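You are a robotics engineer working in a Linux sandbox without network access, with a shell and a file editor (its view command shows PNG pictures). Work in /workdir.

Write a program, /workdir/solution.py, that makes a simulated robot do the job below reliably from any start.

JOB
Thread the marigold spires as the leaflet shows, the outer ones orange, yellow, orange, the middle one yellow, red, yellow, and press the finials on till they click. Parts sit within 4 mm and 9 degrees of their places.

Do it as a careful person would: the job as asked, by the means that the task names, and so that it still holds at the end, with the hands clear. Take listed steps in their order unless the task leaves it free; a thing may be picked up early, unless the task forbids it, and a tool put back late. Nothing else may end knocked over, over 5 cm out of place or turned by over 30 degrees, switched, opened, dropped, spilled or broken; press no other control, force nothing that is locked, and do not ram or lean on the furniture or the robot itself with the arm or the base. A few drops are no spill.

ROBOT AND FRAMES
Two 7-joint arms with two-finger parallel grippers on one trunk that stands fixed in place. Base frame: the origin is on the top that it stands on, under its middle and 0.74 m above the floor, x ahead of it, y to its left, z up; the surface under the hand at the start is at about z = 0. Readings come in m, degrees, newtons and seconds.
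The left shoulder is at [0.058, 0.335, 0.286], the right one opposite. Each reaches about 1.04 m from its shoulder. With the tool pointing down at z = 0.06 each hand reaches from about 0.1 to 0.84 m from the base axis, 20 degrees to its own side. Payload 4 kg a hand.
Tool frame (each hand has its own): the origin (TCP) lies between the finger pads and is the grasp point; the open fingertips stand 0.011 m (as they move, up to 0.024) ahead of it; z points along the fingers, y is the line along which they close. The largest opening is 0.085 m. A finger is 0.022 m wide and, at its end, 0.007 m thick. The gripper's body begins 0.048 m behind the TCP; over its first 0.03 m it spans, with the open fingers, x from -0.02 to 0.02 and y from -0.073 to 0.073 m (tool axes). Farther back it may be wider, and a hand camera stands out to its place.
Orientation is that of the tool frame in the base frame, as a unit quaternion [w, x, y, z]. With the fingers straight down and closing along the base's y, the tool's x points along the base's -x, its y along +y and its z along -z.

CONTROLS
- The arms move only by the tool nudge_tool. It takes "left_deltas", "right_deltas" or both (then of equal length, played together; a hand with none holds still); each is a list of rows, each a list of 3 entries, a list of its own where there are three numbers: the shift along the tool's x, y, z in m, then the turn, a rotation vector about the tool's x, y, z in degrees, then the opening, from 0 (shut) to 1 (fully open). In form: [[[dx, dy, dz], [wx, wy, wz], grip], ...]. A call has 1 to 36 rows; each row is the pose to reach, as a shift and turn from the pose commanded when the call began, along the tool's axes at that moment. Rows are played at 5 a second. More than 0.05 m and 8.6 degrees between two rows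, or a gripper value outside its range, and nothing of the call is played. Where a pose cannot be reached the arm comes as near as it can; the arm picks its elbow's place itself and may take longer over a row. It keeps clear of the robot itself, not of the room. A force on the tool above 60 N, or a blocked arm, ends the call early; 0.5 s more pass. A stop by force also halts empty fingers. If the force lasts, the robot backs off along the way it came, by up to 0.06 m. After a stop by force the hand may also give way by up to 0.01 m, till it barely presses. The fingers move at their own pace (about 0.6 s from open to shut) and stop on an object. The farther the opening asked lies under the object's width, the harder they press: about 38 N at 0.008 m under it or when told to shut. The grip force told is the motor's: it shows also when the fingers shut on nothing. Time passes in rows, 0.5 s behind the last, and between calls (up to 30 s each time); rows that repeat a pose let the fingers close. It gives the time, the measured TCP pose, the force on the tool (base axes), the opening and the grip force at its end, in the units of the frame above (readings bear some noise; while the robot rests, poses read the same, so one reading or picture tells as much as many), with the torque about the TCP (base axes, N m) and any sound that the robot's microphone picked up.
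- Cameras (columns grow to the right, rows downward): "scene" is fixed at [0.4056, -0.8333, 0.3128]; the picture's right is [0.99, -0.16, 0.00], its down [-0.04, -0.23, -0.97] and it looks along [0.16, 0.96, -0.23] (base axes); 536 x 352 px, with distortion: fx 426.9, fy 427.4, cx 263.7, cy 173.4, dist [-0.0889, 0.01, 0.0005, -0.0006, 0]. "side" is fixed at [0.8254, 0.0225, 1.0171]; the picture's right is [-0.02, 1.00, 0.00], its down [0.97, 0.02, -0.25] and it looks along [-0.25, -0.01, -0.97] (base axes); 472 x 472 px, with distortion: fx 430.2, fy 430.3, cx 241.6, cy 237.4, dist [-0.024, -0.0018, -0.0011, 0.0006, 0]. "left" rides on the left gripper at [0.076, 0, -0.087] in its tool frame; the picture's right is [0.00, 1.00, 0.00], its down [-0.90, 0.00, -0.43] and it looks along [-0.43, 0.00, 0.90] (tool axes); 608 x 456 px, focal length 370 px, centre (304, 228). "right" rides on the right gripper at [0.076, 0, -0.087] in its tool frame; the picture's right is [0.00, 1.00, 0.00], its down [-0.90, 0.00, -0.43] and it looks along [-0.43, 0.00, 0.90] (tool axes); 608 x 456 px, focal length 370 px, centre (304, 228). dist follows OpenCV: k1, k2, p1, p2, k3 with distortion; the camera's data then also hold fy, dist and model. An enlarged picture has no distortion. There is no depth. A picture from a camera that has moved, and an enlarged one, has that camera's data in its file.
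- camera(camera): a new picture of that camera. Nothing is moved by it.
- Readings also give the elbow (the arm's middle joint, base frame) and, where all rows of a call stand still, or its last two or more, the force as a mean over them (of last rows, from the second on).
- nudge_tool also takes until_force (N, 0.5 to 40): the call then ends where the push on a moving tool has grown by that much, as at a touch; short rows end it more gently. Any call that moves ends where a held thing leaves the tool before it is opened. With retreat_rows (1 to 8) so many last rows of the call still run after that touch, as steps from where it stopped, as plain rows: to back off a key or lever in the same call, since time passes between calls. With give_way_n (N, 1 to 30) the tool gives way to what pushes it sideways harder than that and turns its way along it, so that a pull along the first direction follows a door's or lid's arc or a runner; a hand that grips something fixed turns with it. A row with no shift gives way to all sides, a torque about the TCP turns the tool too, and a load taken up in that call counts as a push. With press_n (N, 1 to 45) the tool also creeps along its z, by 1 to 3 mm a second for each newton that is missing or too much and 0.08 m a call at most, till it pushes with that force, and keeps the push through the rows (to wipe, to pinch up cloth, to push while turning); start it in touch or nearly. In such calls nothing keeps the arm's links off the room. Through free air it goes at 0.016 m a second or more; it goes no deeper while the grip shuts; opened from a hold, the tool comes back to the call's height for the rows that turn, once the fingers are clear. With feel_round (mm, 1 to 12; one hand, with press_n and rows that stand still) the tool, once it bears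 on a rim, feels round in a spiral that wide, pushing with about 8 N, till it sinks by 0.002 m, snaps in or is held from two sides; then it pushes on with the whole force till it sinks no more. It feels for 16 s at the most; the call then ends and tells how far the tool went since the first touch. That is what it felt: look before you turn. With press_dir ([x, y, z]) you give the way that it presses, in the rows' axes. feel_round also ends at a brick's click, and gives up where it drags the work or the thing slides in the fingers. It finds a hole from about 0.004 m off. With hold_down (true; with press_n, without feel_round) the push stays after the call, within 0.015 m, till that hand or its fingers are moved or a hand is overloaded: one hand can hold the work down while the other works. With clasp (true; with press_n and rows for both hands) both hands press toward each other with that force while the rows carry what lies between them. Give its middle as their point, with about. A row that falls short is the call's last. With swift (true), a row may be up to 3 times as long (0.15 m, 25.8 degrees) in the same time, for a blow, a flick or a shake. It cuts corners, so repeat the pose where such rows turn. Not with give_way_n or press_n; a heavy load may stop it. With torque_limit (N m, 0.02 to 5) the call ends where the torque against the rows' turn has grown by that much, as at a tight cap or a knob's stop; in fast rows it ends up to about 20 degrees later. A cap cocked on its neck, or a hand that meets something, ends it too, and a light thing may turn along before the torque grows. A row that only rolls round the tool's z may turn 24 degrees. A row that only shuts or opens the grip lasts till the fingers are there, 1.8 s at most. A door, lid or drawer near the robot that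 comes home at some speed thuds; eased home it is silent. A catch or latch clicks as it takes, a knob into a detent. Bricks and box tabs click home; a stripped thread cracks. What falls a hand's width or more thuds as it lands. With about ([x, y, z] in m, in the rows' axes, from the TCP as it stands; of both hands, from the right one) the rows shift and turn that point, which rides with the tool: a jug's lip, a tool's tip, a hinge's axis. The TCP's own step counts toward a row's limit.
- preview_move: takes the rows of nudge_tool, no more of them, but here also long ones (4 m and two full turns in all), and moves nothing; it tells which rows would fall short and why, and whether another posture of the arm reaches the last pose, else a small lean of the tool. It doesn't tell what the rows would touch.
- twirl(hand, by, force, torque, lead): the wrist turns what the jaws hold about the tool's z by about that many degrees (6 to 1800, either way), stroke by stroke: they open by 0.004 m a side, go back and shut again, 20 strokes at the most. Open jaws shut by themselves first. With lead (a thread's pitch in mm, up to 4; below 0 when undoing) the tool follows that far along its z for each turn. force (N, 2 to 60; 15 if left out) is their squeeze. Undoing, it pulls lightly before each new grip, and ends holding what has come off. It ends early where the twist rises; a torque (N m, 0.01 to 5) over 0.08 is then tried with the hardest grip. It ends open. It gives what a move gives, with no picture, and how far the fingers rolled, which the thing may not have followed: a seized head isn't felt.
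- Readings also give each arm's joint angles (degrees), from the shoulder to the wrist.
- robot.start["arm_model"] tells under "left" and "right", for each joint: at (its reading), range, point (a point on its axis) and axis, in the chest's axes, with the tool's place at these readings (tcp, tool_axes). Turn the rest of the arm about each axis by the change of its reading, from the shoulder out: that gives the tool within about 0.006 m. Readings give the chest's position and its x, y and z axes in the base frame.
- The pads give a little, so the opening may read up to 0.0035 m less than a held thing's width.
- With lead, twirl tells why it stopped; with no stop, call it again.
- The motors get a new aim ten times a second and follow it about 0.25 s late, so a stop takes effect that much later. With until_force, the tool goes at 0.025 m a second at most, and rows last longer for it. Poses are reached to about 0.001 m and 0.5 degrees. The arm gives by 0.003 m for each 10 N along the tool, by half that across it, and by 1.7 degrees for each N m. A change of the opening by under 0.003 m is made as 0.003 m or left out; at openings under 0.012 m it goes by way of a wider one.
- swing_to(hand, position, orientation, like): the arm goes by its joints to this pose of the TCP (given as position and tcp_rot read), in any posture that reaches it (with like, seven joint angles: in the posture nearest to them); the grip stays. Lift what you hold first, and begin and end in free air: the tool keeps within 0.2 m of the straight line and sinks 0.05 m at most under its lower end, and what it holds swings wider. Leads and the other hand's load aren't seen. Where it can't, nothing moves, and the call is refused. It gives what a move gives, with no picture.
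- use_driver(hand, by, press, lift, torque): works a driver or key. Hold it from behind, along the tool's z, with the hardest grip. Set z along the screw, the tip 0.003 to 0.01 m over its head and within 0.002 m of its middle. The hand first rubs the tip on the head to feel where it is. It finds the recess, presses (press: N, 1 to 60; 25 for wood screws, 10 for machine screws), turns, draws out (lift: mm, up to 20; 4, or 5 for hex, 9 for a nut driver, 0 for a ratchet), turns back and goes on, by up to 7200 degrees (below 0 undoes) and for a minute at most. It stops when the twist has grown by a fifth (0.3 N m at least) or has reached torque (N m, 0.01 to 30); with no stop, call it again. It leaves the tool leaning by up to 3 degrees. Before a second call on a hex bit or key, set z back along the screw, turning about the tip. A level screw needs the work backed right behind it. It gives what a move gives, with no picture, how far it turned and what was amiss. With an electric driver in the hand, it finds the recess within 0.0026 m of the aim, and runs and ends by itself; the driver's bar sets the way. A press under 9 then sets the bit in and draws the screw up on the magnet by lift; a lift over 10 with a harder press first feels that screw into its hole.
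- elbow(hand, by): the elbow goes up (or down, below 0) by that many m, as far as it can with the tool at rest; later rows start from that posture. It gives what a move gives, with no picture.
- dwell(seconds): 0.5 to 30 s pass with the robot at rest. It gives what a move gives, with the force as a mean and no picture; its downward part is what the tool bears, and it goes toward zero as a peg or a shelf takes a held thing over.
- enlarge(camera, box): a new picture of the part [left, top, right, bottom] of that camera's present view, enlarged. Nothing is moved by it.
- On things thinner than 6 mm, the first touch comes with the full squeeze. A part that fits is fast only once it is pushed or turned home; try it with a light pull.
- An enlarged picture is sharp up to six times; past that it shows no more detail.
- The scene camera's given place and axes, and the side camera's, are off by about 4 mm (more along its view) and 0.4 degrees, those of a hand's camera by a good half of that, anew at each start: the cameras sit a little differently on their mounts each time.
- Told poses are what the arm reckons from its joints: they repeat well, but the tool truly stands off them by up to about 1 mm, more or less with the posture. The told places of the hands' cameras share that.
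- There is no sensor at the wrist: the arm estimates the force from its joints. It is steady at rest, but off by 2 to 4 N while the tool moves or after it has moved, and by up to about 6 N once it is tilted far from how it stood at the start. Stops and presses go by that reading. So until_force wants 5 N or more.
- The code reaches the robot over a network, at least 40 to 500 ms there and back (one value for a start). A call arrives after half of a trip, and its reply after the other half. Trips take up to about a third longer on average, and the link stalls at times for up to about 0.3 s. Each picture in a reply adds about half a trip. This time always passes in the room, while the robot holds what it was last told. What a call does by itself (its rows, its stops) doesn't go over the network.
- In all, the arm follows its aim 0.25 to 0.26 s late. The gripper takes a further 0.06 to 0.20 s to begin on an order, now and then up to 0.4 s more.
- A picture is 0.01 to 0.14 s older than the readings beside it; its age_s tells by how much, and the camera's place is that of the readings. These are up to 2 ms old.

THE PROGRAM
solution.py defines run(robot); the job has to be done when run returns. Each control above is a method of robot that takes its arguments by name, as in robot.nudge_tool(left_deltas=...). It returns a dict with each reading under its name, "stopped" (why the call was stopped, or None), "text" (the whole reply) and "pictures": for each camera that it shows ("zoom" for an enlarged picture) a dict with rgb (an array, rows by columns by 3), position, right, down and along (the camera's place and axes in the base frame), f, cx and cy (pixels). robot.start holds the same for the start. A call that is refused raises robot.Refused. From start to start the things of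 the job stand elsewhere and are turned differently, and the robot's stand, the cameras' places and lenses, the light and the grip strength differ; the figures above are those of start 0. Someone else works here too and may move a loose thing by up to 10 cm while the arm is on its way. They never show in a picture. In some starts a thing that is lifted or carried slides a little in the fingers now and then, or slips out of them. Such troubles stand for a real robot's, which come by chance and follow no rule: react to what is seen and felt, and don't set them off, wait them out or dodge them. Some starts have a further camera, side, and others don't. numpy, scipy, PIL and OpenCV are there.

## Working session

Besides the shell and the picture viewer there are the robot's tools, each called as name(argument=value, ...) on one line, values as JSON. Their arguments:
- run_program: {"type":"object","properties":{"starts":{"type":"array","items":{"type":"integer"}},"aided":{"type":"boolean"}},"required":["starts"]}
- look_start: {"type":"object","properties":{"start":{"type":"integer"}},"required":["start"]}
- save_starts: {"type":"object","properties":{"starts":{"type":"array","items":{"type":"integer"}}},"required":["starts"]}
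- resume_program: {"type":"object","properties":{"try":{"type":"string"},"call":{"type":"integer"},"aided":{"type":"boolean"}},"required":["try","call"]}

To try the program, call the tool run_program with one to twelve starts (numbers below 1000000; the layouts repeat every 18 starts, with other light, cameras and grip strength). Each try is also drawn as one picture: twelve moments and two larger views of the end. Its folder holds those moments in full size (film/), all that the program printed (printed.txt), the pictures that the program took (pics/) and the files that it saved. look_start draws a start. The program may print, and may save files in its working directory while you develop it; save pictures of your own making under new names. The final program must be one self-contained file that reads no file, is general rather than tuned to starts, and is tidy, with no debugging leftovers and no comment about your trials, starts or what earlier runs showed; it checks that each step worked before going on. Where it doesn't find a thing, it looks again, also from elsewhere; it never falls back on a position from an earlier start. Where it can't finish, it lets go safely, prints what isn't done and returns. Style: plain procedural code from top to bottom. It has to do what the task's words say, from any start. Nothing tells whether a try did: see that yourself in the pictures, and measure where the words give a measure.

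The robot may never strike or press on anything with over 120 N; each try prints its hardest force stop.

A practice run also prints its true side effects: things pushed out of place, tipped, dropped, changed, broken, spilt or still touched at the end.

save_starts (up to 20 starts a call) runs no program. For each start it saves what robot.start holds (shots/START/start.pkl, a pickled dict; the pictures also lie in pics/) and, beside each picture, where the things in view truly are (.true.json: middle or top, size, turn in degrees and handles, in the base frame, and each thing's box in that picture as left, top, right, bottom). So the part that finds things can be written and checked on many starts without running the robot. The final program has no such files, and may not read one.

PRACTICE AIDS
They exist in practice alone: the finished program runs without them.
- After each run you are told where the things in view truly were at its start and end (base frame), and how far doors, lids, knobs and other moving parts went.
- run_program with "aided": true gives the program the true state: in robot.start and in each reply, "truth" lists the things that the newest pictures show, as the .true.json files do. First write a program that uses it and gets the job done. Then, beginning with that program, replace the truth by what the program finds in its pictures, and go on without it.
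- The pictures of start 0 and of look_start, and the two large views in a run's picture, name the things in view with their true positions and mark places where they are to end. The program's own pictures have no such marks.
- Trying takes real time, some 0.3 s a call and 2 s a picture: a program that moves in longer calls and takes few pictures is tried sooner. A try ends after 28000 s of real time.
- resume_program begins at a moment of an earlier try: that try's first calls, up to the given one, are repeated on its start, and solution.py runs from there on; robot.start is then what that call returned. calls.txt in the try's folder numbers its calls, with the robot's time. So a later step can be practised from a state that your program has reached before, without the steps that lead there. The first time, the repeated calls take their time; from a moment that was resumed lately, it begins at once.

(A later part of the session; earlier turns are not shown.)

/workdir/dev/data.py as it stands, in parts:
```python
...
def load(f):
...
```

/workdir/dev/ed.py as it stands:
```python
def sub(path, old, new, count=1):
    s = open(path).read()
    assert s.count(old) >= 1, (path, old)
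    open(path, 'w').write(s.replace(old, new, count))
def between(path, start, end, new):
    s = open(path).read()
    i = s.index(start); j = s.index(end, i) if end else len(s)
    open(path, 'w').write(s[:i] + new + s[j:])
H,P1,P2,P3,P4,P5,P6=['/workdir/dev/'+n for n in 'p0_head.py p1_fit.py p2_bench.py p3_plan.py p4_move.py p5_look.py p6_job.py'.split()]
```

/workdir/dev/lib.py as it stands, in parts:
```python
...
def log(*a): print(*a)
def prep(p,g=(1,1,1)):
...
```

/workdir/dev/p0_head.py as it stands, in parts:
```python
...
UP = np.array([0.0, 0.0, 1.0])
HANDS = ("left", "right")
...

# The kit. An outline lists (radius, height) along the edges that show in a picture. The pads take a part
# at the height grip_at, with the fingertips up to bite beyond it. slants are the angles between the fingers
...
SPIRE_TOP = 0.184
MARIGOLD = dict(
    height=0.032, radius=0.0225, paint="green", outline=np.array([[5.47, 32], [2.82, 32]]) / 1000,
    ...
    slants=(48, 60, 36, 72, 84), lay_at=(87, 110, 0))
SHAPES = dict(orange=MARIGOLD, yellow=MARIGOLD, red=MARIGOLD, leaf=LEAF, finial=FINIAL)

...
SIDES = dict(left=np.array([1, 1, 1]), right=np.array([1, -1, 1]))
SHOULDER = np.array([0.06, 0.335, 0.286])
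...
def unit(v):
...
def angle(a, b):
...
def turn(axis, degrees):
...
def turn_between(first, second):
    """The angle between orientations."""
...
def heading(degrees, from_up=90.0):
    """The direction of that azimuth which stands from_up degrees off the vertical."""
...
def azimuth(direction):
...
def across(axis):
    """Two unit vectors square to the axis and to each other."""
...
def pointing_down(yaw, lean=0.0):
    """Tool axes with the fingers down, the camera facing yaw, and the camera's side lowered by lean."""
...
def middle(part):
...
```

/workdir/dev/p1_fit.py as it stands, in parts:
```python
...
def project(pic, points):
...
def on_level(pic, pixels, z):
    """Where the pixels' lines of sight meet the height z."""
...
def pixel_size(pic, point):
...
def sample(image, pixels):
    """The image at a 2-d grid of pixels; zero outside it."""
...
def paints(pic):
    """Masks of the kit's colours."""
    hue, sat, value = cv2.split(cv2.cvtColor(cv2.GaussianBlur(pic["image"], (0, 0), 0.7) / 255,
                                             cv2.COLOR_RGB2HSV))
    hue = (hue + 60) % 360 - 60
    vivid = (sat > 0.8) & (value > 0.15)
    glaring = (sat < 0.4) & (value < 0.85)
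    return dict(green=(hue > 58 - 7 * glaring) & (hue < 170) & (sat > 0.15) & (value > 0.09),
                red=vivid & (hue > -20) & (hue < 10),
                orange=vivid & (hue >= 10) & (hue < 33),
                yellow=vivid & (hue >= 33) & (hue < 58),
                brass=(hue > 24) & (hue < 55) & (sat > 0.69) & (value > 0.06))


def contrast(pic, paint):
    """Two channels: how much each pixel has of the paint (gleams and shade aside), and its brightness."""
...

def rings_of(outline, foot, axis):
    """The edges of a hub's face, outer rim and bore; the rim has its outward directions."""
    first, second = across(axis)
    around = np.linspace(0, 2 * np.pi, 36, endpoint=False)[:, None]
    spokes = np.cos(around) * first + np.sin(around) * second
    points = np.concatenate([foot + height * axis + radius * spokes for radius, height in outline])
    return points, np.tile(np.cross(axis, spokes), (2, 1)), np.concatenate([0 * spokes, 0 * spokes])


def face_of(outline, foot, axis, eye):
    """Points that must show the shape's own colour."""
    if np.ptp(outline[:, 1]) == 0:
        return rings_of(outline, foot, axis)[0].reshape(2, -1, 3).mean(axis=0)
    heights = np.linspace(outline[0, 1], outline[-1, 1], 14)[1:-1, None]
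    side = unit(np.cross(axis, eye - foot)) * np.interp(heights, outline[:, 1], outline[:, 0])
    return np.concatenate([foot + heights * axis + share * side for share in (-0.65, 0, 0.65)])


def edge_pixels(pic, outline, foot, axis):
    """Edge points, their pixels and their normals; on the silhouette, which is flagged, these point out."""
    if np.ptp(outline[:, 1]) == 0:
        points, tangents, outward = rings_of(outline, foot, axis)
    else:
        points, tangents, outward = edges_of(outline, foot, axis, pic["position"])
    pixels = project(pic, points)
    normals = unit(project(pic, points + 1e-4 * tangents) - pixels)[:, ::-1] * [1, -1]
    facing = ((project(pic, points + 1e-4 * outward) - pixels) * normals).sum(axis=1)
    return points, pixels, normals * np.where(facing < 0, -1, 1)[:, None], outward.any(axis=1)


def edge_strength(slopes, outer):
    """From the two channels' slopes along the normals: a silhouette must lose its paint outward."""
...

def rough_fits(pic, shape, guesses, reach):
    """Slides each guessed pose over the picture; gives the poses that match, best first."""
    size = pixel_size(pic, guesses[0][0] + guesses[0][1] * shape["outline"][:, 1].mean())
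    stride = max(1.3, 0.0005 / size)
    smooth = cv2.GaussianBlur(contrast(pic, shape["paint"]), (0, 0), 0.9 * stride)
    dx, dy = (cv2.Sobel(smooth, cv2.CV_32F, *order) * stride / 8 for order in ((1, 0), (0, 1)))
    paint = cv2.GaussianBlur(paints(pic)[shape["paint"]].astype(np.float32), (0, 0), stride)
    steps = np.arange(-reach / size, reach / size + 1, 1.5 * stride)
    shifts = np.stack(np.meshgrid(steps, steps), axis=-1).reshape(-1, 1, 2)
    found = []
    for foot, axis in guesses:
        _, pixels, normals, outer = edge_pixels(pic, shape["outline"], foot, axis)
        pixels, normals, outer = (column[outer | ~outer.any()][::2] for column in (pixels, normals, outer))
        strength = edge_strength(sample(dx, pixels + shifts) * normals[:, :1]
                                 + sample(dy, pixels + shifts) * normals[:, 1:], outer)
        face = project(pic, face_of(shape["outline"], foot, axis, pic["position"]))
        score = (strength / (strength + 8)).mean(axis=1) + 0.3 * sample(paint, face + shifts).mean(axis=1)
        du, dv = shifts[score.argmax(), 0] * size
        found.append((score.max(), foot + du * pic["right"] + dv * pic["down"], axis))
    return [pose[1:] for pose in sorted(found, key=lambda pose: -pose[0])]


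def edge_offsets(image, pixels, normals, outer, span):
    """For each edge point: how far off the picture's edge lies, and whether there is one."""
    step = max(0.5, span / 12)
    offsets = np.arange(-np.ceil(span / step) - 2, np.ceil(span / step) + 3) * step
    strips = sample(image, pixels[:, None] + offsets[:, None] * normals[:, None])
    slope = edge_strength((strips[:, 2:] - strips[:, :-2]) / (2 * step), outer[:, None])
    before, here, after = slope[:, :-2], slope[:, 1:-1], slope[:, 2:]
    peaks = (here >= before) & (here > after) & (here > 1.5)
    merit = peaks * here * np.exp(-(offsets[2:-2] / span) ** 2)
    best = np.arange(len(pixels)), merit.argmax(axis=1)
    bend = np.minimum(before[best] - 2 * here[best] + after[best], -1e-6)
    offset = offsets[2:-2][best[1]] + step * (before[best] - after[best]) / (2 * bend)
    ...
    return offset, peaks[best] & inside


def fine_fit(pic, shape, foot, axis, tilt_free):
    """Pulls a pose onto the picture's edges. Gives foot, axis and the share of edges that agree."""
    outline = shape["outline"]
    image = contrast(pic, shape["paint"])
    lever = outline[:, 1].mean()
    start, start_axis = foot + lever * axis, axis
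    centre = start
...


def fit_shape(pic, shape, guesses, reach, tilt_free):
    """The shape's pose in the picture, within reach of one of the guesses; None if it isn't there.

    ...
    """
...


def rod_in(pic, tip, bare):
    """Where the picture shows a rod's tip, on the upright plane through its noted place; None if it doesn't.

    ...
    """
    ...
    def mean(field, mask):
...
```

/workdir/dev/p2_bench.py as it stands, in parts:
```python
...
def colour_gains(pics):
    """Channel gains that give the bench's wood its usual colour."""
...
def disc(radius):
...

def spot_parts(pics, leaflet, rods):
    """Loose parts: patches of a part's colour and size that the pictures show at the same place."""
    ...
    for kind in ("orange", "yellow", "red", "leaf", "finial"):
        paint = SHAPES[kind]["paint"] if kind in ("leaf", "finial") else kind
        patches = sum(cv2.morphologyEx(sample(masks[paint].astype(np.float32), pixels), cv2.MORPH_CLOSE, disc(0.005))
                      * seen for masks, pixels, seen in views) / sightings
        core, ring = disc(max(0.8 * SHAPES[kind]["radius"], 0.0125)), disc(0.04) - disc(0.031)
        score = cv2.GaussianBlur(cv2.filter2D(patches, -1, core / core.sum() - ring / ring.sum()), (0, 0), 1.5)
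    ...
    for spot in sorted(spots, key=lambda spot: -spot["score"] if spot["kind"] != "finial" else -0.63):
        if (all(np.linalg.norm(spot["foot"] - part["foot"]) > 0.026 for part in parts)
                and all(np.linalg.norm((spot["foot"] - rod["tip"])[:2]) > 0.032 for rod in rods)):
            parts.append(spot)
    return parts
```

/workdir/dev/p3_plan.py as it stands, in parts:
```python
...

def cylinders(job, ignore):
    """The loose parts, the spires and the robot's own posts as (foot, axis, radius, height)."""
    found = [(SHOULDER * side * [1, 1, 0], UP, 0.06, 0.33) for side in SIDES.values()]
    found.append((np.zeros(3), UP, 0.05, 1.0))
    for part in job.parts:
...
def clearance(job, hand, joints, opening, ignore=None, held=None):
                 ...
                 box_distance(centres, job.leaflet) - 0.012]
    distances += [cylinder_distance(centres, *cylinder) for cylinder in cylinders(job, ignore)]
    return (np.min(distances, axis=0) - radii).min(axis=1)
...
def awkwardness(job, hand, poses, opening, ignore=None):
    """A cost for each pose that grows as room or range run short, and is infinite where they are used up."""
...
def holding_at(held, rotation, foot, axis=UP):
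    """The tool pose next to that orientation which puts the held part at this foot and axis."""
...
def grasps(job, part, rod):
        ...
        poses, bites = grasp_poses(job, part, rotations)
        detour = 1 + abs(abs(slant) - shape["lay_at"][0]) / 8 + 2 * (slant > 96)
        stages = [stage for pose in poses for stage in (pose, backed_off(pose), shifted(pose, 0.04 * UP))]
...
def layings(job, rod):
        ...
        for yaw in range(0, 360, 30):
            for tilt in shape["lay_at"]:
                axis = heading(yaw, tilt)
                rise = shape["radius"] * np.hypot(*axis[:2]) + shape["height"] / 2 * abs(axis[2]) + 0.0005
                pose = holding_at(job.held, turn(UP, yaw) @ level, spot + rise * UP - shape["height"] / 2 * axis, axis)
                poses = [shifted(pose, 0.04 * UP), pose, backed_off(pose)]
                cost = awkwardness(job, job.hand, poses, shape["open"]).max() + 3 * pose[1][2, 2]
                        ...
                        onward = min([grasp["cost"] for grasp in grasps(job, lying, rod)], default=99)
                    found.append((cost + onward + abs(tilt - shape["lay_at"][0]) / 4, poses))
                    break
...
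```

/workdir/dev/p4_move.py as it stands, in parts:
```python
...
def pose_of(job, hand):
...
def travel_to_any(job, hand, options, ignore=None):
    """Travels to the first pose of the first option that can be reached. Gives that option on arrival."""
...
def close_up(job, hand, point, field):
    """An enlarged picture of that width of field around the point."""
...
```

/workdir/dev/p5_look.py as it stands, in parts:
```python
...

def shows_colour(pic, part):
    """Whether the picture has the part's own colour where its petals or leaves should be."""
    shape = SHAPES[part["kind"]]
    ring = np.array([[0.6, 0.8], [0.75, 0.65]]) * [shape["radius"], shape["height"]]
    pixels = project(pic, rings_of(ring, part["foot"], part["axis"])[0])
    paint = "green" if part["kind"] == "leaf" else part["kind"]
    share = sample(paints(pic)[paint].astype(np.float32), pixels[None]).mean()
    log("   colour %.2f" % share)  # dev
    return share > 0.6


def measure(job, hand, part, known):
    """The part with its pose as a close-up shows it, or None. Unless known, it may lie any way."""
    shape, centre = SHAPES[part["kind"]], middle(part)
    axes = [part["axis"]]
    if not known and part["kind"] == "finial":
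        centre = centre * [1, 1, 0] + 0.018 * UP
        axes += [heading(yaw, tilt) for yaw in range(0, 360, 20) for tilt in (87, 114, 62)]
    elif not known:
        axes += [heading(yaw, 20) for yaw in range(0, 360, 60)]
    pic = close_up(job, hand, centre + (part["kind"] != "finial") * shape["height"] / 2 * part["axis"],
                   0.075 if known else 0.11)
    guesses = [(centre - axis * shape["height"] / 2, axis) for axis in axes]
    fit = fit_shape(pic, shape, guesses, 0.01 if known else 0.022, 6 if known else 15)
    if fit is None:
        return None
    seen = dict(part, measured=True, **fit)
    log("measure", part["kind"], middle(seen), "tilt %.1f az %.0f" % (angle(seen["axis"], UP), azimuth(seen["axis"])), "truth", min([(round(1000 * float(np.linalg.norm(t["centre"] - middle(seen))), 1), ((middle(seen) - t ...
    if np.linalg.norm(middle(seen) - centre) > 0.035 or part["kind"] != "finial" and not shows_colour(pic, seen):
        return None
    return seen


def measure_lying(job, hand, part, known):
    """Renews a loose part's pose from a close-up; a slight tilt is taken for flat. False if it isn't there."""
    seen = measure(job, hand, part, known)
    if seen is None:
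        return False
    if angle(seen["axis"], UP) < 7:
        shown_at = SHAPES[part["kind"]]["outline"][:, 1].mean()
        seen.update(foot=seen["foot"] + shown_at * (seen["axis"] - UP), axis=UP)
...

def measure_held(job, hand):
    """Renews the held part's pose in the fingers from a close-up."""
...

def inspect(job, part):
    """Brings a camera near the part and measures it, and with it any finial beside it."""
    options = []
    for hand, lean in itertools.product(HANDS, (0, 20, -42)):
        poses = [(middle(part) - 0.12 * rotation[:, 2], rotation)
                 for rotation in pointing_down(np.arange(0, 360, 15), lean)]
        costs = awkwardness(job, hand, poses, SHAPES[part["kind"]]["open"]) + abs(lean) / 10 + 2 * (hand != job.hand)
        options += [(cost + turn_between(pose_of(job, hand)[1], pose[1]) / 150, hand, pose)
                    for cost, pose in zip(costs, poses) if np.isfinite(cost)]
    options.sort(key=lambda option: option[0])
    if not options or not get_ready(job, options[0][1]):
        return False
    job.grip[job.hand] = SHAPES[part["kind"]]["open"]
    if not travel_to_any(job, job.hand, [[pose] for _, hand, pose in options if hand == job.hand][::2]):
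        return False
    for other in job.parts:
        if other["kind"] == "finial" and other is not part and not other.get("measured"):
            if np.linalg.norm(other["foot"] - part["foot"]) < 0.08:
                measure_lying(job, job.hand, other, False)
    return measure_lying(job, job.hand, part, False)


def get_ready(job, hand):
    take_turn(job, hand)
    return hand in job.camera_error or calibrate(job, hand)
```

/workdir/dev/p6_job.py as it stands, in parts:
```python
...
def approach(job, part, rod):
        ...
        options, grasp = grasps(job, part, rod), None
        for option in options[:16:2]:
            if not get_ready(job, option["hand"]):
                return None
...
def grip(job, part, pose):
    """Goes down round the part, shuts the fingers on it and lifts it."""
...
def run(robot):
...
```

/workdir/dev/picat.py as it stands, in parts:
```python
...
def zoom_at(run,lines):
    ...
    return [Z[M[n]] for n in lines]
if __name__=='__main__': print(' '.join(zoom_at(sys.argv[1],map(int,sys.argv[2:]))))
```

View /tmp/m.png

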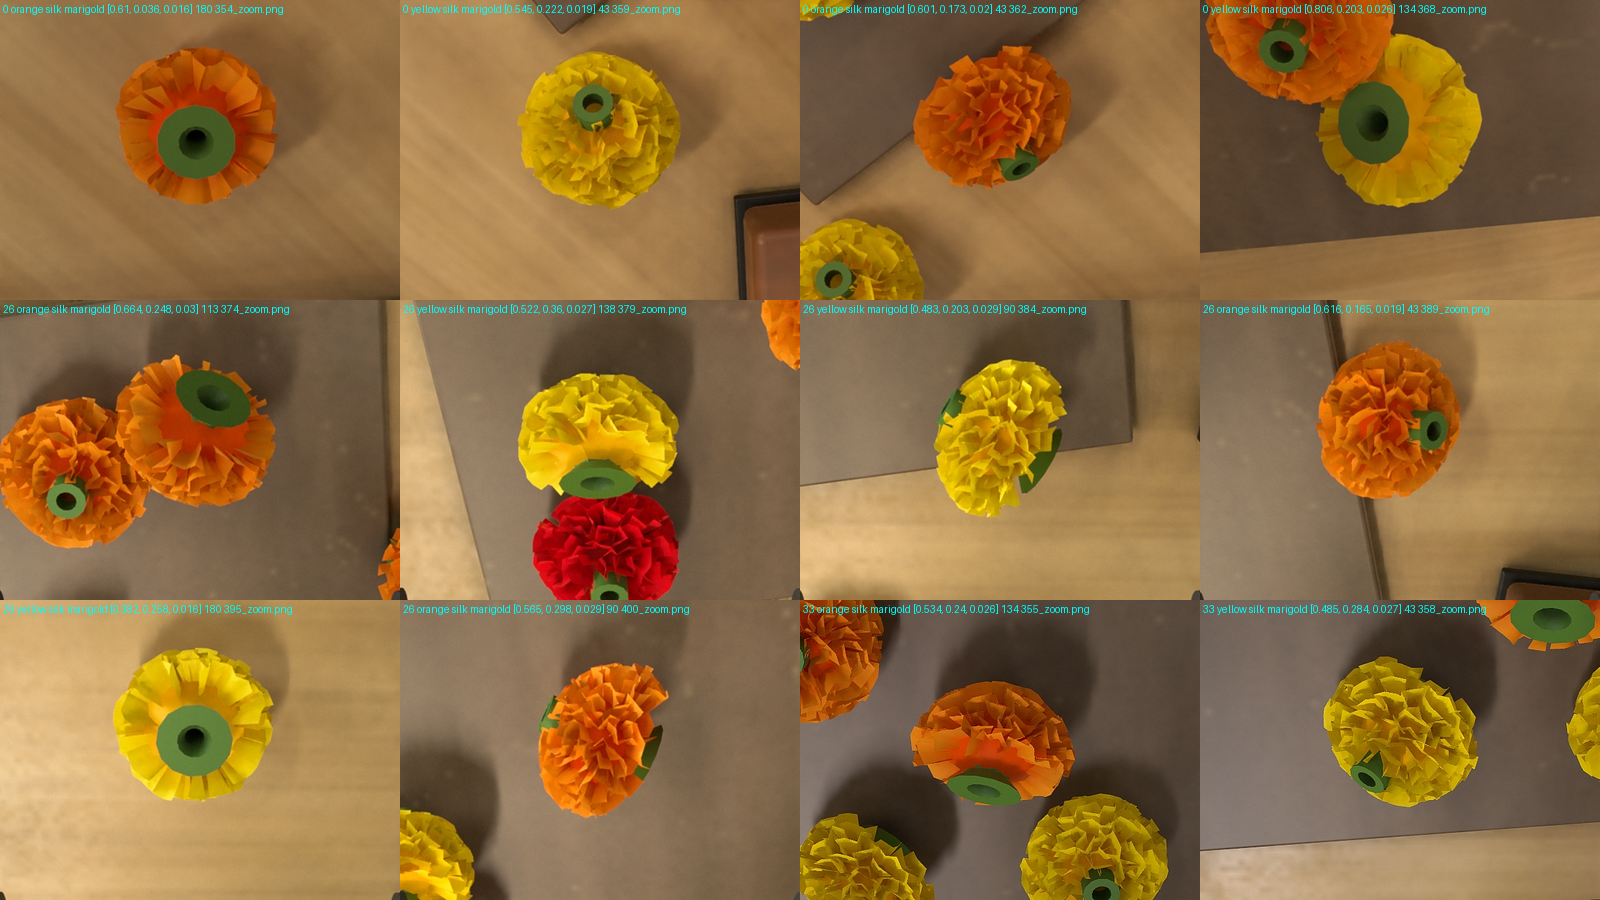

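```bash
cd /workdir/dev; cat > t19.py <<'EOF'
from lib import *
import re
for run,f,z in(('018_start0','354',.032),('018_start26','395',.032)):
    p=load(f'/workdir/runs/{run}/pics/{f}_zoom.png');Lg=open(f'/workdir/runs/{run}/log.txt').read()
    hand=[l.split()[1] for l in Lg.split('LOOK')[1 if f=='354' else 5].split('\n') if l.startswith('move')][-1]
    cam=np.array(eval(re.findall(r'\[.*?\]',[l for l in Lg.split('\n') if l.startswith('calibrate '+hand)][-1])[2]))/1000
    p['position']=p['position']+np.column_stack([p['right'],p['down'],p['along']])@cam;prep(p)
    g=paints(p)['green'].astype(np.uint8);n,lab,st,c=cv2.connectedComponentsWithStats(g);k=1+st[1:,4].argmax()
    cont=max(cv2.findContours((lab==k).astype(np.uint8),cv2.RETR_EXTERNAL,cv2.CHAIN_APPROX_NONE)[0],key=len)[:,0]
    P=on_level(p,cont,z);c=P.mean(0);print(hand,c,'r',np.linalg.norm(P-c,axis=1).mean()*1e3+pixel_size(p,c)*500)
    rr=np.arange(.002,.013,.0001);a=np.linspace(0,6.28,72)
    pts=c+rr[:,None,None]*np.stack([np.cos(a),np.sin(a),0*a],1)[None]
    v=sample(p['image'],project(p,pts))[...,1];gr=np.abs(np.diff(v,axis=0)).mean(1);print([(round(r*1e3+.05,2),round(float(x),1)) for r,x in zip(rr,gr) if x>2.2])
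EOF
python3 t19.py
```

```text
left [0.6102 0.0362 0.032 ] r 10.626515211041665
[(np.float64(3.35), 2.4), (np.float64(3.45), 2.8), (np.float64(3.55), 3.4), (np.float64(3.65), 3.8), (np.float64(3.75), 3.5), (np.float64(3.85), 2.8), (np.float64(4.65), 3.5), (np.float64(4.75), 5.5), (np.float64(4.85), 7.0), (np.float64(4.95), 6.6), (np.float64(5.05), 4.3), (np.float64(5.15), 2.3), (np.float64(10.65), 2.4), (np.float64(10.75), 3.5), (np.float64(10.85), 5.7), (np.float64(10.95), 7.1), (np.float64(11.05), 7.0), (np.float64(11.15), 5.8), (np.float64(11.25), 3.4)]
left [0.382  0.2585 0.032 ] r 10.727618435468575
[(np.float64(2.95), 2.2), (np.float64(3.05), 2.3), (np.float64(3.15), 2.7), (np.float64(3.25), 3.1), (np.float64(3.35), 3.7), (np.float64(3.45), 4.5), (np.float64(3.55), 5.3), (np.float64(3.65), 6.0), (np.float64(3.75), 5.4), (np.float64(3.85), 4.6), (np.float64(3.95), 3.3), (np.float64(4.55), 2.4), (np.float64(4.65), 5.2), (np.float64(4.75), 8.4), (np.float64(4.85), 10.0), (np.float64(4.95), 9.2), (np.float64(5.05), 6.1), (np.float64(5.15), 2.8), (np.float64(10.65), 4.4), (np.float64(10.75), 6.5), (np.float64(10.85), 7.1), (np.float64(10.95), 6.1), (np.float64(11.05), 3.9)]
```

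```bash
cd /workdir/dev; cat > e51.py <<'EOF'
from ed import *
between(H,'# The kit.','MAT = ','''# The kit. An outline lists (radius, height) along the edges that show in a picture: of a finial its side,
# of the others the rings of the hub's top, whose petals cover the ring girth. The pads take a part at the
# height grip_at, with the fingertips up to bite beyond it. slants are the angles between the fingers and the
# part's axis with which it can go onto a rod. rests gives the height of its middle for each tilt in which it
# may be laid down, the handiest first.
''')
between(H,'MARIGOLD = dict(','SHAPES = ','''UNDERSIDE = np.array([[10.95, 0], [4.88, 0]]) / 1000
MARIGOLD = dict(
    height=0.032, radius=0.0225, paint="green", outline=np.array([[5.47, 32], [2.82, 32]]) / 1000,
    girth=(0.0195, 0.016), grip_at=0.016, bite=0.011, least_bite=0.004, open=0.75, shut=0.43,
    slants=(0, 12, -12, 24, -24), rests={0: 0.016, 43: 0.0195, 90: 0.0215, 135: 0.0195})
LEAF = dict(
    height=0.016, radius=0.0275, paint="green", outline=np.array([[11.02, 16], [2.89, 16]]) / 1000,
    girth=(0.018, 0.006), grip_at=0.006, bite=0.004, least_bite=0.0, open=0.86, shut=0.56,
    slants=(0, 12, -12, 24, -24), rests={0: 0.008, 15: 0.014, 30: 0.02, 45: 0.024, 60: 0.026, 72: 0.027, 84: 0.028})
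FINIAL = dict(
    height=0.042, radius=0.011, paint="brass",
    outline=np.array([[9.4, 0], [9.4, 12.05], [5.9, 15], [10.87, 22], [10.45, 26.75], [3.9, 35], [1.45, 42]]) / 1000,
    grip_at=0.0235, bite=0.009, least_bite=0.004, open=0.42, shut=0.1,
    slants=(48, 60, 36, 72, 84), rests={87: 0.012, 110: 0.0175, 0: 0.021})
''')
between(P1,'def rings_of','def face_of','''def rings_of(outline, foot, axis):
    """Points and tangents of the circles (radius, height) round the axis."""
    first, second = across(axis)
    around = np.linspace(0, 2 * np.pi, 36, endpoint=False)[:, None]
    spokes = np.cos(around) * first + np.sin(around) * second
    points = np.concatenate([foot + height * axis + radius * spokes for radius, height in outline])
    return points, np.tile(np.cross(axis, spokes), (len(outline), 1))


def shown_outline(pic, kind, foot, axis):
    """The outline that a part turns to the camera."""
    from_below = kind != "finial" and angle(pic["position"] - foot, axis) > 90
    return UNDERSIDE if from_below else SHAPES[kind]["outline"]


def petal_share(pic, masks, kind, foot, axis, shifts=np.zeros((1, 1, 2))):
    """For each shift over the picture: how much of the part's girth shows its colours."""
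    if kind == "finial":
        return 0
    pixels = project(pic, rings_of([SHAPES[kind]["girth"]], foot, axis)[0])
    return sample((masks["green"] | masks[kind]).astype(np.float32), pixels + shifts).mean(axis=1)


''')
sub(P1,'''        points, tangents, outward = rings_of(outline, foot, axis)
''','''        points, tangents = rings_of(outline, foot, axis)
        outward = np.zeros_like(points)
''')
sub(P1,'''    return dict(green=(hue > 58 - 7 * glaring) & (hue < 170) & (sat > 0.15) & (value > 0.09),
''','''    green = (hue > 58 - 7 * glaring) & (hue < 170) & (sat > 0.15) & (value > 0.09)
    return dict(green=green, leaf=green,
''')
sub(P1,'''brass=(hue > 24) & (hue < 55)''','''brass=(hue > 24) & (hue < 55)''')
between(P1,'def rough_fits','def edge_offsets','''def rough_fits(pic, masks, kind, guesses, reach):
    """Slides each guessed pose over the picture; gives the poses that match, best first."""
    shape = SHAPES[kind]
    size = pixel_size(pic, guesses[0][0] + guesses[0][1] * shape["height"] / 2)
    stride = max(1.3, 0.0005 / size)
    smooth = cv2.GaussianBlur(contrast(pic, shape["paint"]), (0, 0), 0.9 * stride)
    dx, dy = (cv2.Sobel(smooth, cv2.CV_32F, *order) * stride / 8 for order in ((1, 0), (0, 1)))
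    paint = cv2.GaussianBlur(masks[shape["paint"]].astype(np.float32), (0, 0), stride)
    steps = np.arange(-reach / size, reach / size + 1, 1.5 * stride)
    shifts = np.stack(np.meshgrid(steps, steps), axis=-1).reshape(-1, 1, 2)
    found = []
    for foot, axis in guesses:
        outline = shown_outline(pic, kind, foot, axis)
        _, pixels, normals, outer = edge_pixels(pic, outline, foot, axis)
        pixels, normals, outer = (column[outer | ~outer.any()][::2] for column in (pixels, normals, outer))
        strength = edge_strength(sample(dx, pixels + shifts) * normals[:, :1]
                                 + sample(dy, pixels + shifts) * normals[:, 1:], outer)
        face = project(pic, face_of(outline, foot, axis, pic["position"]))
        score = (strength / (strength + 8)).mean(axis=1) + 0.3 * sample(paint, face + shifts).mean(axis=1)
        score += 0.4 * petal_share(pic, masks, kind, foot, axis, shifts)
        du, dv = shifts[score.argmax(), 0] * size
        found.append((score.max(), foot + du * pic["right"] + dv * pic["down"], axis))
    return [pose[1:] for pose in sorted(found, key=lambda pose: -pose[0])]


''')
sub(P1,'''def fine_fit(pic, shape, foot, axis, tilt_free):
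    """Pulls a pose onto the picture's edges. Gives foot, axis and the share of edges that agree."""
    outline = shape["outline"]
    image = contrast(pic, shape["paint"])
''','''def fine_fit(pic, kind, foot, axis, tilt_free):
    """Pulls a pose onto the picture's edges. Gives foot, axis and the share of edges that agree."""
    outline, image = shown_outline(pic, kind, foot, axis), contrast(pic, SHAPES[kind]["paint"])
    if kind != "finial" and abs(unit(pic["position"] - foot) @ axis) > 0.97:
        tilt_free /= 4  # seen squarely, a ring hardly shows its tilt
''')
between(P1,'def fit_shape','def rod_in','''def fit_part(pic, kind, guesses, reach, tilt_free):
    """The part's pose in the picture, within reach of one of the guesses; None if it isn't there.

    A ring tilted the other way about the line of sight looks the same: the petals tell which it is,
    and the first guess settles near ties.
    """
    masks = paints(pic)
    fits = [fine_fit(pic, kind, foot, axis, tilt_free)
            for foot, axis in rough_fits(pic, masks, kind, guesses, reach)[:7]]
    foot, axis, agree = max(fits, key=lambda fit: fit[2] + petal_share(pic, masks, kind, *fit[:2])
                            - 0.003 * min(angle(fit[1], guesses[0][1]), 45))
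    face = project(pic, face_of(shown_outline(pic, kind, foot, axis), foot, axis, pic["position"]))
    painted = sample(masks[SHAPES[kind]["paint"]].astype(np.float32), face[None]).mean()
    log("   fit", foot, axis, "petals %.2f" % np.mean(petal_share(pic, masks, kind, foot, axis)), "agree %.2f painted %.2f" % (agree, painted))  # dev
    return dict(foot=foot, axis=axis) if agree > 0.6 and painted > 0.3 else None


''')
between(P5,'def shows_colour','def measure_held','''def shows_colour(pic, part):
    """Whether the picture has the part's own colour where its petals or leaves should be."""
    shape = SHAPES[part["kind"]]
    toward = unit(pic["position"] - middle(part))
    pixels = project(pic, rings_of([(0.55 * shape["radius"], 0), (0.7 * shape["radius"], 0)], middle(part), toward)[0])
    share = sample(paints(pic)[part["kind"]].astype(np.float32), pixels[None]).mean()
    log("   colour %.2f" % share)  # dev
    return share > 0.55


def lies_of(kind):
    """The directions that the axis of a loose part may have."""
    if kind == "finial":
        return [heading(yaw, tilt) for yaw in range(0, 360, 20) for tilt in (87, 114, 62)] + [UP]
    counts = {0: 1, 20: 6, 43: 12, 67: 15, 90: 18, 113: 15, 136: 12, 160: 6, 180: 1}
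    return [heading(360 * step / count, tilt) for tilt, count in counts.items() for step in range(count)]


def measure(job, hand, part, known):
    """The part with its pose as a close-up shows it, or None. Unless known, it may lie any way.

    A hub seen edge-on can't be measured; there a part of known pose only has to show its colour.
    """
    kind, centre, half = part["kind"], middle(part), SHAPES[part["kind"]]["height"] / 2
    if kind == "finial" and not known:
        centre = centre * [1, 1, 0] + 0.018 * UP
    pic = close_up(job, hand, centre, 0.085 if known else 0.11)
    guesses = [(centre - half * axis, axis) for axis in [part["axis"]] + ([] if known else lies_of(kind))
               if kind == "finial" or abs(unit(pic["position"] - centre) @ axis) > 0.2]
    if not guesses:
        log("   fit skipped")  # dev
        return part if shows_colour(pic, part) else None
    fit = fit_part(pic, kind, guesses, 0.01 if known else 0.022, 6 if known else 15)
    if fit is None:
        return None
    seen = dict(part, measured=True, **fit)
    log("measure", part["kind"], middle(seen), "tilt %.1f az %.0f" % (angle(seen["axis"], UP), azimuth(seen["axis"])), "truth", min([(round(1000 * float(np.linalg.norm(t["centre"] - middle(seen))), 1), ((middle(seen) - t["centre"]) * 1000).round(1).tolist(), t["tilt"]) for t in job.truth or []], default=""))  # dev
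    likely = np.linalg.norm(middle(seen) - centre) < 0.04 and middle(seen)[2] > 0.002
    return seen if likely and (kind == "finial" or shows_colour(pic, seen)) else None


def measure_lying(job, hand, part, known):
    """Renews a loose part's pose from a close-up; a slight tilt is taken for flat. False if it isn't there."""
    seen = measure(job, hand, part, known)
    if seen is None:
        return False
    if angle(seen["axis"], UP) < 7:
        shown_at = SHAPES[part["kind"]]["outline"][:, 1].mean()
        seen.update(foot=seen["foot"] + shown_at * (seen["axis"] - UP), axis=UP)
    part.update(seen)
    return True


''')
between(P5,'def inspect','def get_ready','''def inspect(job, part):
    """Brings a camera near the part and measures it, and with it any finial beside it.

    A hub that doesn't show is looked for from other sides.
    """
    opening, views = SHAPES[part["kind"]]["open"], list(itertools.product(range(0, 360, 15), (0, 22, -22, -42)))
    rotations = np.array([pointing_down(yaw, lean) for yaw, lean in views])
    poses = [(middle(part) - 0.12 * rotation[:, 2], rotation) for rotation in rotations]
    eyes = unit(rotations @ (job.lenses["left"]["position"] - [0, 0, 0.12]))
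    costs = {hand: awkwardness(job, hand, poses, opening) + np.abs(views)[:, 1] / 10 + 4 * (eyes[:, 2] > 0.98)
             + turn_between(pose_of(job, hand)[1], rotations) / 150 for hand in HANDS}
    for _ in range(5):
        hand = min(HANDS, key=lambda hand: costs[hand].min() + 2 * (hand != job.hand))
        if not np.isfinite(costs[hand].min()) or not get_ready(job, hand):
            return False
        job.grip[hand] = opening
        options = [[poses[i]] for i in np.argsort(costs[hand])[:12:2] if np.isfinite(costs[hand][i])]
        if not travel_to_any(job, hand, options):
            costs[hand][np.argsort(costs[hand])[:24]] = np.inf
            continue
        for other in job.parts:
            if other["kind"] == "finial" and other is not part and not other.get("measured"):
                if np.linalg.norm(other["foot"] - part["foot"]) < 0.08:
                    measure_lying(job, hand, other, False)
        if measure_lying(job, hand, part, False):
            return True
        if part["kind"] == "finial" or not shows_colour(close_up(job, hand, middle(part), 0.11), part):
            return False
        eye = eyes[turn_between(pose_of(job, hand)[1], rotations).argmin()]
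        costs = {hand: costs[hand] + np.maximum(70 - angle(eyes, eye), 0) / 3 for hand in HANDS}
    return False


''')
# planning
sub(P3,'''def cylinders(job, ignore):
    """The loose parts, the spires and the robot's own posts as (foot, axis, radius, height)."""
    found = [(SHOULDER * side * [1, 1, 0], UP, 0.06, 0.33) for side in SIDES.values()]
''','''def cylinders(job, hand, ignore):
    """The robot's posts, its resting upper arm, the loose parts and the spires as (foot, axis, radius, height)."""
    found = [(SHOULDER * SIDES[side] * [1, 1, 0], UP, *((0.06, 0.33) if side == hand else (0.085, 0.75)))
             for side in HANDS]
''')
sub(P3,'cylinders(job, ignore)]','cylinders(job, hand, ignore)]')
sub(P3,'''abs(abs(slant) - shape["lay_at"][0]) / 8''','''abs(abs(slant) - next(iter(shape["rests"]))) / 8''')
sub(P3,'''            for tilt in shape["lay_at"]:
                axis = heading(yaw, tilt)
                rise = shape["radius"] * np.hypot(*axis[:2]) + shape["height"] / 2 * abs(axis[2]) + 0.0005
                pose = holding_at(job.held, turn(UP, yaw) @ level, spot + rise * UP - shape["height"] / 2 * axis, axis)
''','''            for rank, (tilt, rise) in enumerate(shape["rests"].items()):
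                axis = heading(yaw, tilt)
                foot = spot + (rise + 0.0005) * UP - shape["height"] / 2 * axis
                pose = holding_at(job.held, turn(UP, yaw) @ level, foot, axis)
''')
sub(P3,'abs(tilt - shape["lay_at"][0]) / 4, poses','8 * rank, poses')
sub(P2,'''        paint = SHAPES[kind]["paint"] if kind in ("leaf", "finial") else kind
        patches = sum(cv2.morphologyEx(sample(masks[paint].astype(np.float32), pixels), cv2.MORPH_CLOSE, disc(0.005))
                      * seen for masks, pixels, seen in views) / sightings
''','''        patches = sum(patches_of(masks, pixels, kind) * seen for masks, pixels, seen in views) / sightings
''')
sub(P2,'''def spot_parts(''','''def patches_of(masks, pixels, kind):
    """Where on the map one picture shows a kind's colour; a green hub within a marigold counts too."""
    own, green = (sample(masks[paint].astype(np.float32), pixels)
                  for paint in ("brass" if kind == "finial" else kind, "green"))
    hubs = green * cv2.morphologyEx(own, cv2.MORPH_CLOSE, disc(0.015)) * (SHAPES[kind] is MARIGOLD)
    return cv2.morphologyEx(np.maximum(own, hubs), cv2.MORPH_CLOSE, disc(0.005))


def spot_parts(''')
between(P2,'''        if (all(np.linalg.norm(spot["foot"] - part''','''    return parts''','''        from_rods = min(np.linalg.norm((spot["foot"] - rod["tip"])[:2]) for rod in rods)
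        if from_rods > 0.032 and all(np.linalg.norm(spot["foot"] - part["foot"]) > 0.026 for part in parts):
            # The plinth's shade can pass for brass, so a spot there is tried last.
            parts.append(dict(spot, score=spot["score"] - 1.5 * (from_rods < 0.055)))
''')
sub(P6,'''        for option in options[:16:2]:
''','''        by_hand = [[option for option in options if option["hand"] == hand][:10:2] for hand in HANDS]
        for option in sorted(by_hand[0] + by_hand[1], key=lambda option: option["cost"]):
''')
EOF
python3 e51.py; grep -n "lay_at\|fit_shape" p*.py
cat > t20.py <<'EOF'
# replay the logged close-ups of parts through the new measure; compare with the logged truth
from lib import *
import lib,re,sys,time
from picat import zoom_at
LOG=[];lib.log=lambda *a:LOG.append(a)
def replay(run,pick):
    n,s=run.split('_start');Lg=open(f'/workdir/runs/{run}/log.txt').read().split('\n');Z=zoom_at(run,range(1,len(Lg)+1));cam={};G={}
    for i,l in enumerate(Lg):
        if l.startswith(('move','swing ')) and l.split()[1] in HANDS: hand=l.split()[1]
        if l.startswith('calibrate'): cam[l.split()[1]]=np.array(eval(re.findall(r'\[.*?\]',l)[2]))/1000
        case=pick(Lg,i)
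        if case:
            G.setdefault(hand,None)
            if G[hand] is None: G[hand]=colour_gains(views(s,hand,n)[:7])
            p=load(Z[i]);p['position']=p['position']+np.column_stack([p['right'],p['down'],p['along']])@cam[hand];prep(p,G[hand])
            lib.close_up=lambda *a:p;part,known,info=case;LOG.clear()
            seen=measure(SimpleNamespace(truth=None),hand,part,known)
            yield i+1,p,part,seen,info,[a for a in LOG if a[0]=='   fit']
def look(Lg,i):
    if Lg[i].startswith('   fit') and not any(x.startswith('   fit') for x in Lg[i+1:i+3] if 0):
        js=[j for j in range(i) if Lg[j].startswith('LOOK')]
        if js and not Lg[i+1].startswith('   fit') and 'finial' not in Lg[i+1]:
            w=Lg[js[-1]].split();c=np.array(eval(re.findall(r'\[.*?\]',Lg[js[-1]])[0]))
            return dict(kind=w[1],foot=c*[1,1,0]+[.002,-.002,.008],axis=UP),False,(c,int(w[-1]))
if __name__=='__main__':
  ims=[]
  for s in(0,26,33):
    for n,p,part,seen,(c,t),f in replay(f'018_start{s}',look):
        print(s,n,part['kind'],'true tilt',t,'->',seen and('tilt %.0f'%angle(seen['axis'],UP),((middle(seen)-c)*1e3).round(1),'view %.0f'%angle(p['position']-c,seen['axis'])),f[0][3:])
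EOF
time python3 t20.py
```

```text
0 347 orange true tilt 180 -> ('tilt 179', array([-2. ,  0.4, -5.2]), 'view 161') ('petals 1.00', 'agree 1.00 painted 1.00')
0 354 yellow true tilt 43 -> ('tilt 43', array([ 0.9, -0.2,  1.9]), 'view 23') ('petals 1.00', 'agree 0.94 painted 1.00')
0 359 orange true tilt 43 -> ('tilt 43', array([-1.1, -0. , -4.6]), 'view 60') ('petals 0.96', 'agree 0.90 painted 1.00')
0 366 yellow true tilt 134 -> ('tilt 134', array([ 2.2, -2.3, -3. ]), 'view 151') ('petals 0.87', 'agree 0.90 painted 1.00')
26 353 orange true tilt 113 -> ('tilt 113', array([-2.1,  0.4, -6.5]), 'view 132') ('petals 1.00', 'agree 0.82 painted 1.00')
26 358 yellow true tilt 138 -> ('tilt 138', array([-1. , -0.4, -3. ]), 'view 117') ('petals 1.00', 'agree 0.81 painted 1.00')
26 363 yellow true tilt 90 -> None ('petals 1.00', 'agree 0.74 painted 0.18')
26 368 orange true tilt 43 -> ('tilt 44', array([ 0.1, -0.2, -1.8]), 'view 44') ('petals 0.97', 'agree 0.75 painted 1.00')
26 375 yellow true tilt 180 -> ('tilt 180', array([-1.5,  0.6, -3.9]), 'view 161') ('petals 1.00', 'agree 0.99 painted 1.00')
26 382 orange true tilt 90 -> None ('petals 1.00', 'agree 0.54 painted 0.53')
33 342 orange true tilt 134 -> ('tilt 135', array([-1.4,  0.6, -1.7]), 'view 114') ('petals 1.00', 'agree 0.96 painted 1.00')
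33 345 yellow true tilt 43 -> ('tilt 42', array([0.7, 0.4, 1.4]), 'view 58') ('petals 1.00', 'agree 1.00 painted 1.00')
real	0m12.891s
user	0m14.434s
sys	0m0.866s
```

```bash
cd /workdir/dev; sed -i 's/UNDERSIDE = np.array(\[\[10.95, 0\], \[4.88, 0\]\])/UNDERSIDE = np.array([[10.8, 0], [4.8, 0]])/' p0_head.py; cat > t21.py <<'EOF'
from t20 import *
rng=np.random.default_rng(0)
def pick(Lg,i):
    if Lg[i].startswith('   fit') and Lg[i+1].startswith('measure'):
        l=Lg[i+1];kind=l.split()[1];c=np.array(eval(re.findall(r'\[.*?\]',l)[0]));tr=eval(l.split('truth ')[1]);axis=unit(np.array(eval(re.findall(r'\[.*?\]',Lg[i])[1])))
        j=max(k for k in range(i) if Lg[k].startswith('==='));first=not any(x.startswith(('grasp','   colour')) for x in Lg[j:i]) and (kind!='finial' or not any(x.startswith('measure') for x in Lg[j:i]))
        true=c-np.array(tr[1])/1e3
        if first: return dict(kind=kind,foot=true*[1,1,0]+[*rng.normal(0,.003,2),.008],axis=UP),False,(true,tr[2],tr[0],first)
        if tr[2]==0 and true[2]<.05: axis=UP
        return dict(kind=kind,foot=true-axis*SHAPES[kind]['height']/2+rng.normal(0,.0015,3),axis=unit(axis+rng.normal(0,.02,3))),True,(true,tr[2],tr[0],first)
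R={}
for run in sys.argv[1:]:
    for n,p,part,seen,(c,t,old,first),f in replay(run,pick):
        e=np.linalg.norm(middle(seen)-c)*1e3 if seen else 99;dt=abs(angle(seen['axis'],UP)-t) if seen else 99
        col=[float(a[0].split()[-1]) for a in LOG if 'colour' in a[0]]
        R.setdefault((SHAPES[part['kind']]['height'],first),[]).append((e,old,dt,float(f[0][-1].split()[1]) if f else 1,col[0] if col else 1))
        if e>4 or dt>4: print(run,n,part['kind'],'first',first,'err %.1f old %.1f dtilt %.0f'%(e,old,dt),f and f[0][3:],col,flush=True)
for k,v in sorted(R.items()): v=np.array(v);print(k,len(v),'err',np.percentile(v[:,0],[50,95]).round(1),'old',np.percentile(v[:,1],[50,95]).round(1),'agree min',np.sort(v[:,3])[:3],'colour min',np.sort(v[:,4])[:3])
EOF
export OMP_NUM_THREADS=1; (python3 t21.py 016_start14 016_start23 017_start27 016_start1 > /tmp/a.txt &  python3 t21.py 017_start29 017_start33 017_start28 016_start26 > /tmp/b.txt; wait); cat /tmp/a.txt /tmp/b.txt
```

```text
016_start14 316 orange first True err 1.9 old 1.7 dtilt 4 ('petals 1.00', 'agree 0.99 painted 1.00') [1.0]
016_start14 363 yellow first True err 4.2 old 4.1 dtilt 2 ('petals 1.00', 'agree 0.94 painted 1.00') [1.0]
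016_start14 368 yellow first False err 5.0 old 5.0 dtilt 0 ('petals 1.00', 'agree 0.99 painted 1.00') [0.93]
016_start14 374 yellow first False err 4.2 old 4.2 dtilt 0 ('petals 1.00', 'agree 0.97 painted 1.00') [0.92]
016_start14 536 yellow first True err 5.8 old 5.5 dtilt 1 ('petals 1.00', 'agree 0.97 painted 1.00') [1.0]
016_start14 540 yellow first False err 5.3 old 5.5 dtilt 1 ('petals 1.00', 'agree 0.94 painted 1.00') [0.92]
016_start14 546 yellow first False err 4.0 old 4.2 dtilt 0 ('petals 1.00', 'agree 0.96 painted 1.00') [0.85]
016_start14 563 yellow first False err 4.1 old 4.1 dtilt 1 ('petals 1.00', 'agree 0.96 painted 1.00') [0.88]
016_start14 576 orange first True err 4.7 old 4.6 dtilt 3 ('petals 1.00', 'agree 0.93 painted 1.00') [1.0]
017_start27 192 finial first False err 99.0 old 1.8 dtilt 99 ('petals 0.00', 'agree 0.56 painted 0.83') []
(0.016, False) 53 err [0.8 1.2] old [0.8 1.2] agree min [0.89 0.9  0.9 ] colour min [0.58 0.58 0.59]
(0.016, True) 14 err [1. 2.] old [1.  1.9] agree min [0.93 0.93 0.93] colour min [0.99 1.   1.  ]
(0.032, False) 163 err [1.1 3.6] old [1.2 4. ] agree min [0.9 0.9 0.9] colour min [0.82 0.83 0.84]
(0.032, True) 41 err [1.5 4.2] old [1.5 4.1] agree min [0.89 0.89 0.9 ] colour min [0.9  0.92 0.92]
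(0.042, False) 73 err [1.1 2.3] old [1.1 2.2] agree min [0.56 0.71 0.72] colour min [1. 1. 1.]
(0.042, True) 21 err [1.3 1.9] old [1.3 2.1] agree min [0.75 0.77 0.83] colour min [1. 1. 1.]
017_start29 299 yellow first True err 4.2 old 4.1 dtilt 1 ('petals 1.00', 'agree 0.97 painted 1.00') [0.92]
017_start28 194 leaf first True err 0.7 old 0.8 dtilt 180 ('petals 1.00', 'agree 0.65 painted 1.00') [1.0]
017_start28 198 leaf first False err 99.0 old 1.9 dtilt 99 ('petals 1.00', 'agree 0.58 painted 1.00') []
017_start28 204 leaf first False err 0.8 old 0.8 dtilt 173 ('petals 0.96', 'agree 0.61 painted 1.00') [0.82]
017_start28 214 leaf first False err 99.0 old 0.7 dtilt 99 ('petals 0.92', 'agree 0.60 painted 1.00') []
017_start28 223 leaf first False err 99.0 old 0.6 dtilt 99 ('petals 0.92', 'agree 0.58 painted 1.00') []
017_start28 228 leaf first False err 99.0 old 0.4 dtilt 99 ('petals 0.92', 'agree 0.54 painted 1.00') []
017_start28 233 leaf first False err 99.0 old 1.0 dtilt 99 ('petals 0.94', 'agree 0.56 painted 1.00') []
017_start28 238 leaf first False err 99.0 old 0.7 dtilt 99 ('petals 0.93', 'agree 0.57 painted 1.00') []
017_start28 245 leaf first False err 99.0 old 2.1 dtilt 99 ('petals 0.97', 'agree 0.56 painted 1.00') []
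017_start28 254 leaf first False err 99.0 old 0.8 dtilt 99 ('petals 1.00', 'agree 0.60 painted 1.00') []
017_start28 259 leaf first False err 99.0 old 0.6 dtilt 99 ('petals 0.97', 'agree 0.58 painted 1.00') []
(0.016, False) 57 err [ 1.4 99. ] old [1.2 2.1] agree min [0.54 0.56 0.56] colour min [0.74 0.74 0.74]
(0.016, True) 13 err [1.4 1.8] old [1.4 1.9] agree min [0.65 0.88 0.9 ] colour min [0.93 0.99 1.  ]
(0.032, False) 153 err [1.2 2.6] old [1.2 2.8] agree min [0.89 0.9  0.9 ] colour min [0.79 0.82 0.83]
(0.032, True) 40 err [1.3 3.9] old [1.3 3.3] agree min [0.86 0.86 0.88] colour min [0.92 0.92 0.92]
(0.042, False) 80 err [1.4 2. ] old [1.4 2. ] agree min [0.67 0.69 0.72] colour min [1. 1. 1.]
(0.042, True) 16 err [1.1 2.2] old [1.2 2.2] agree min [0.78 0.8  0.83] colour min [1. 1. 1.]
```

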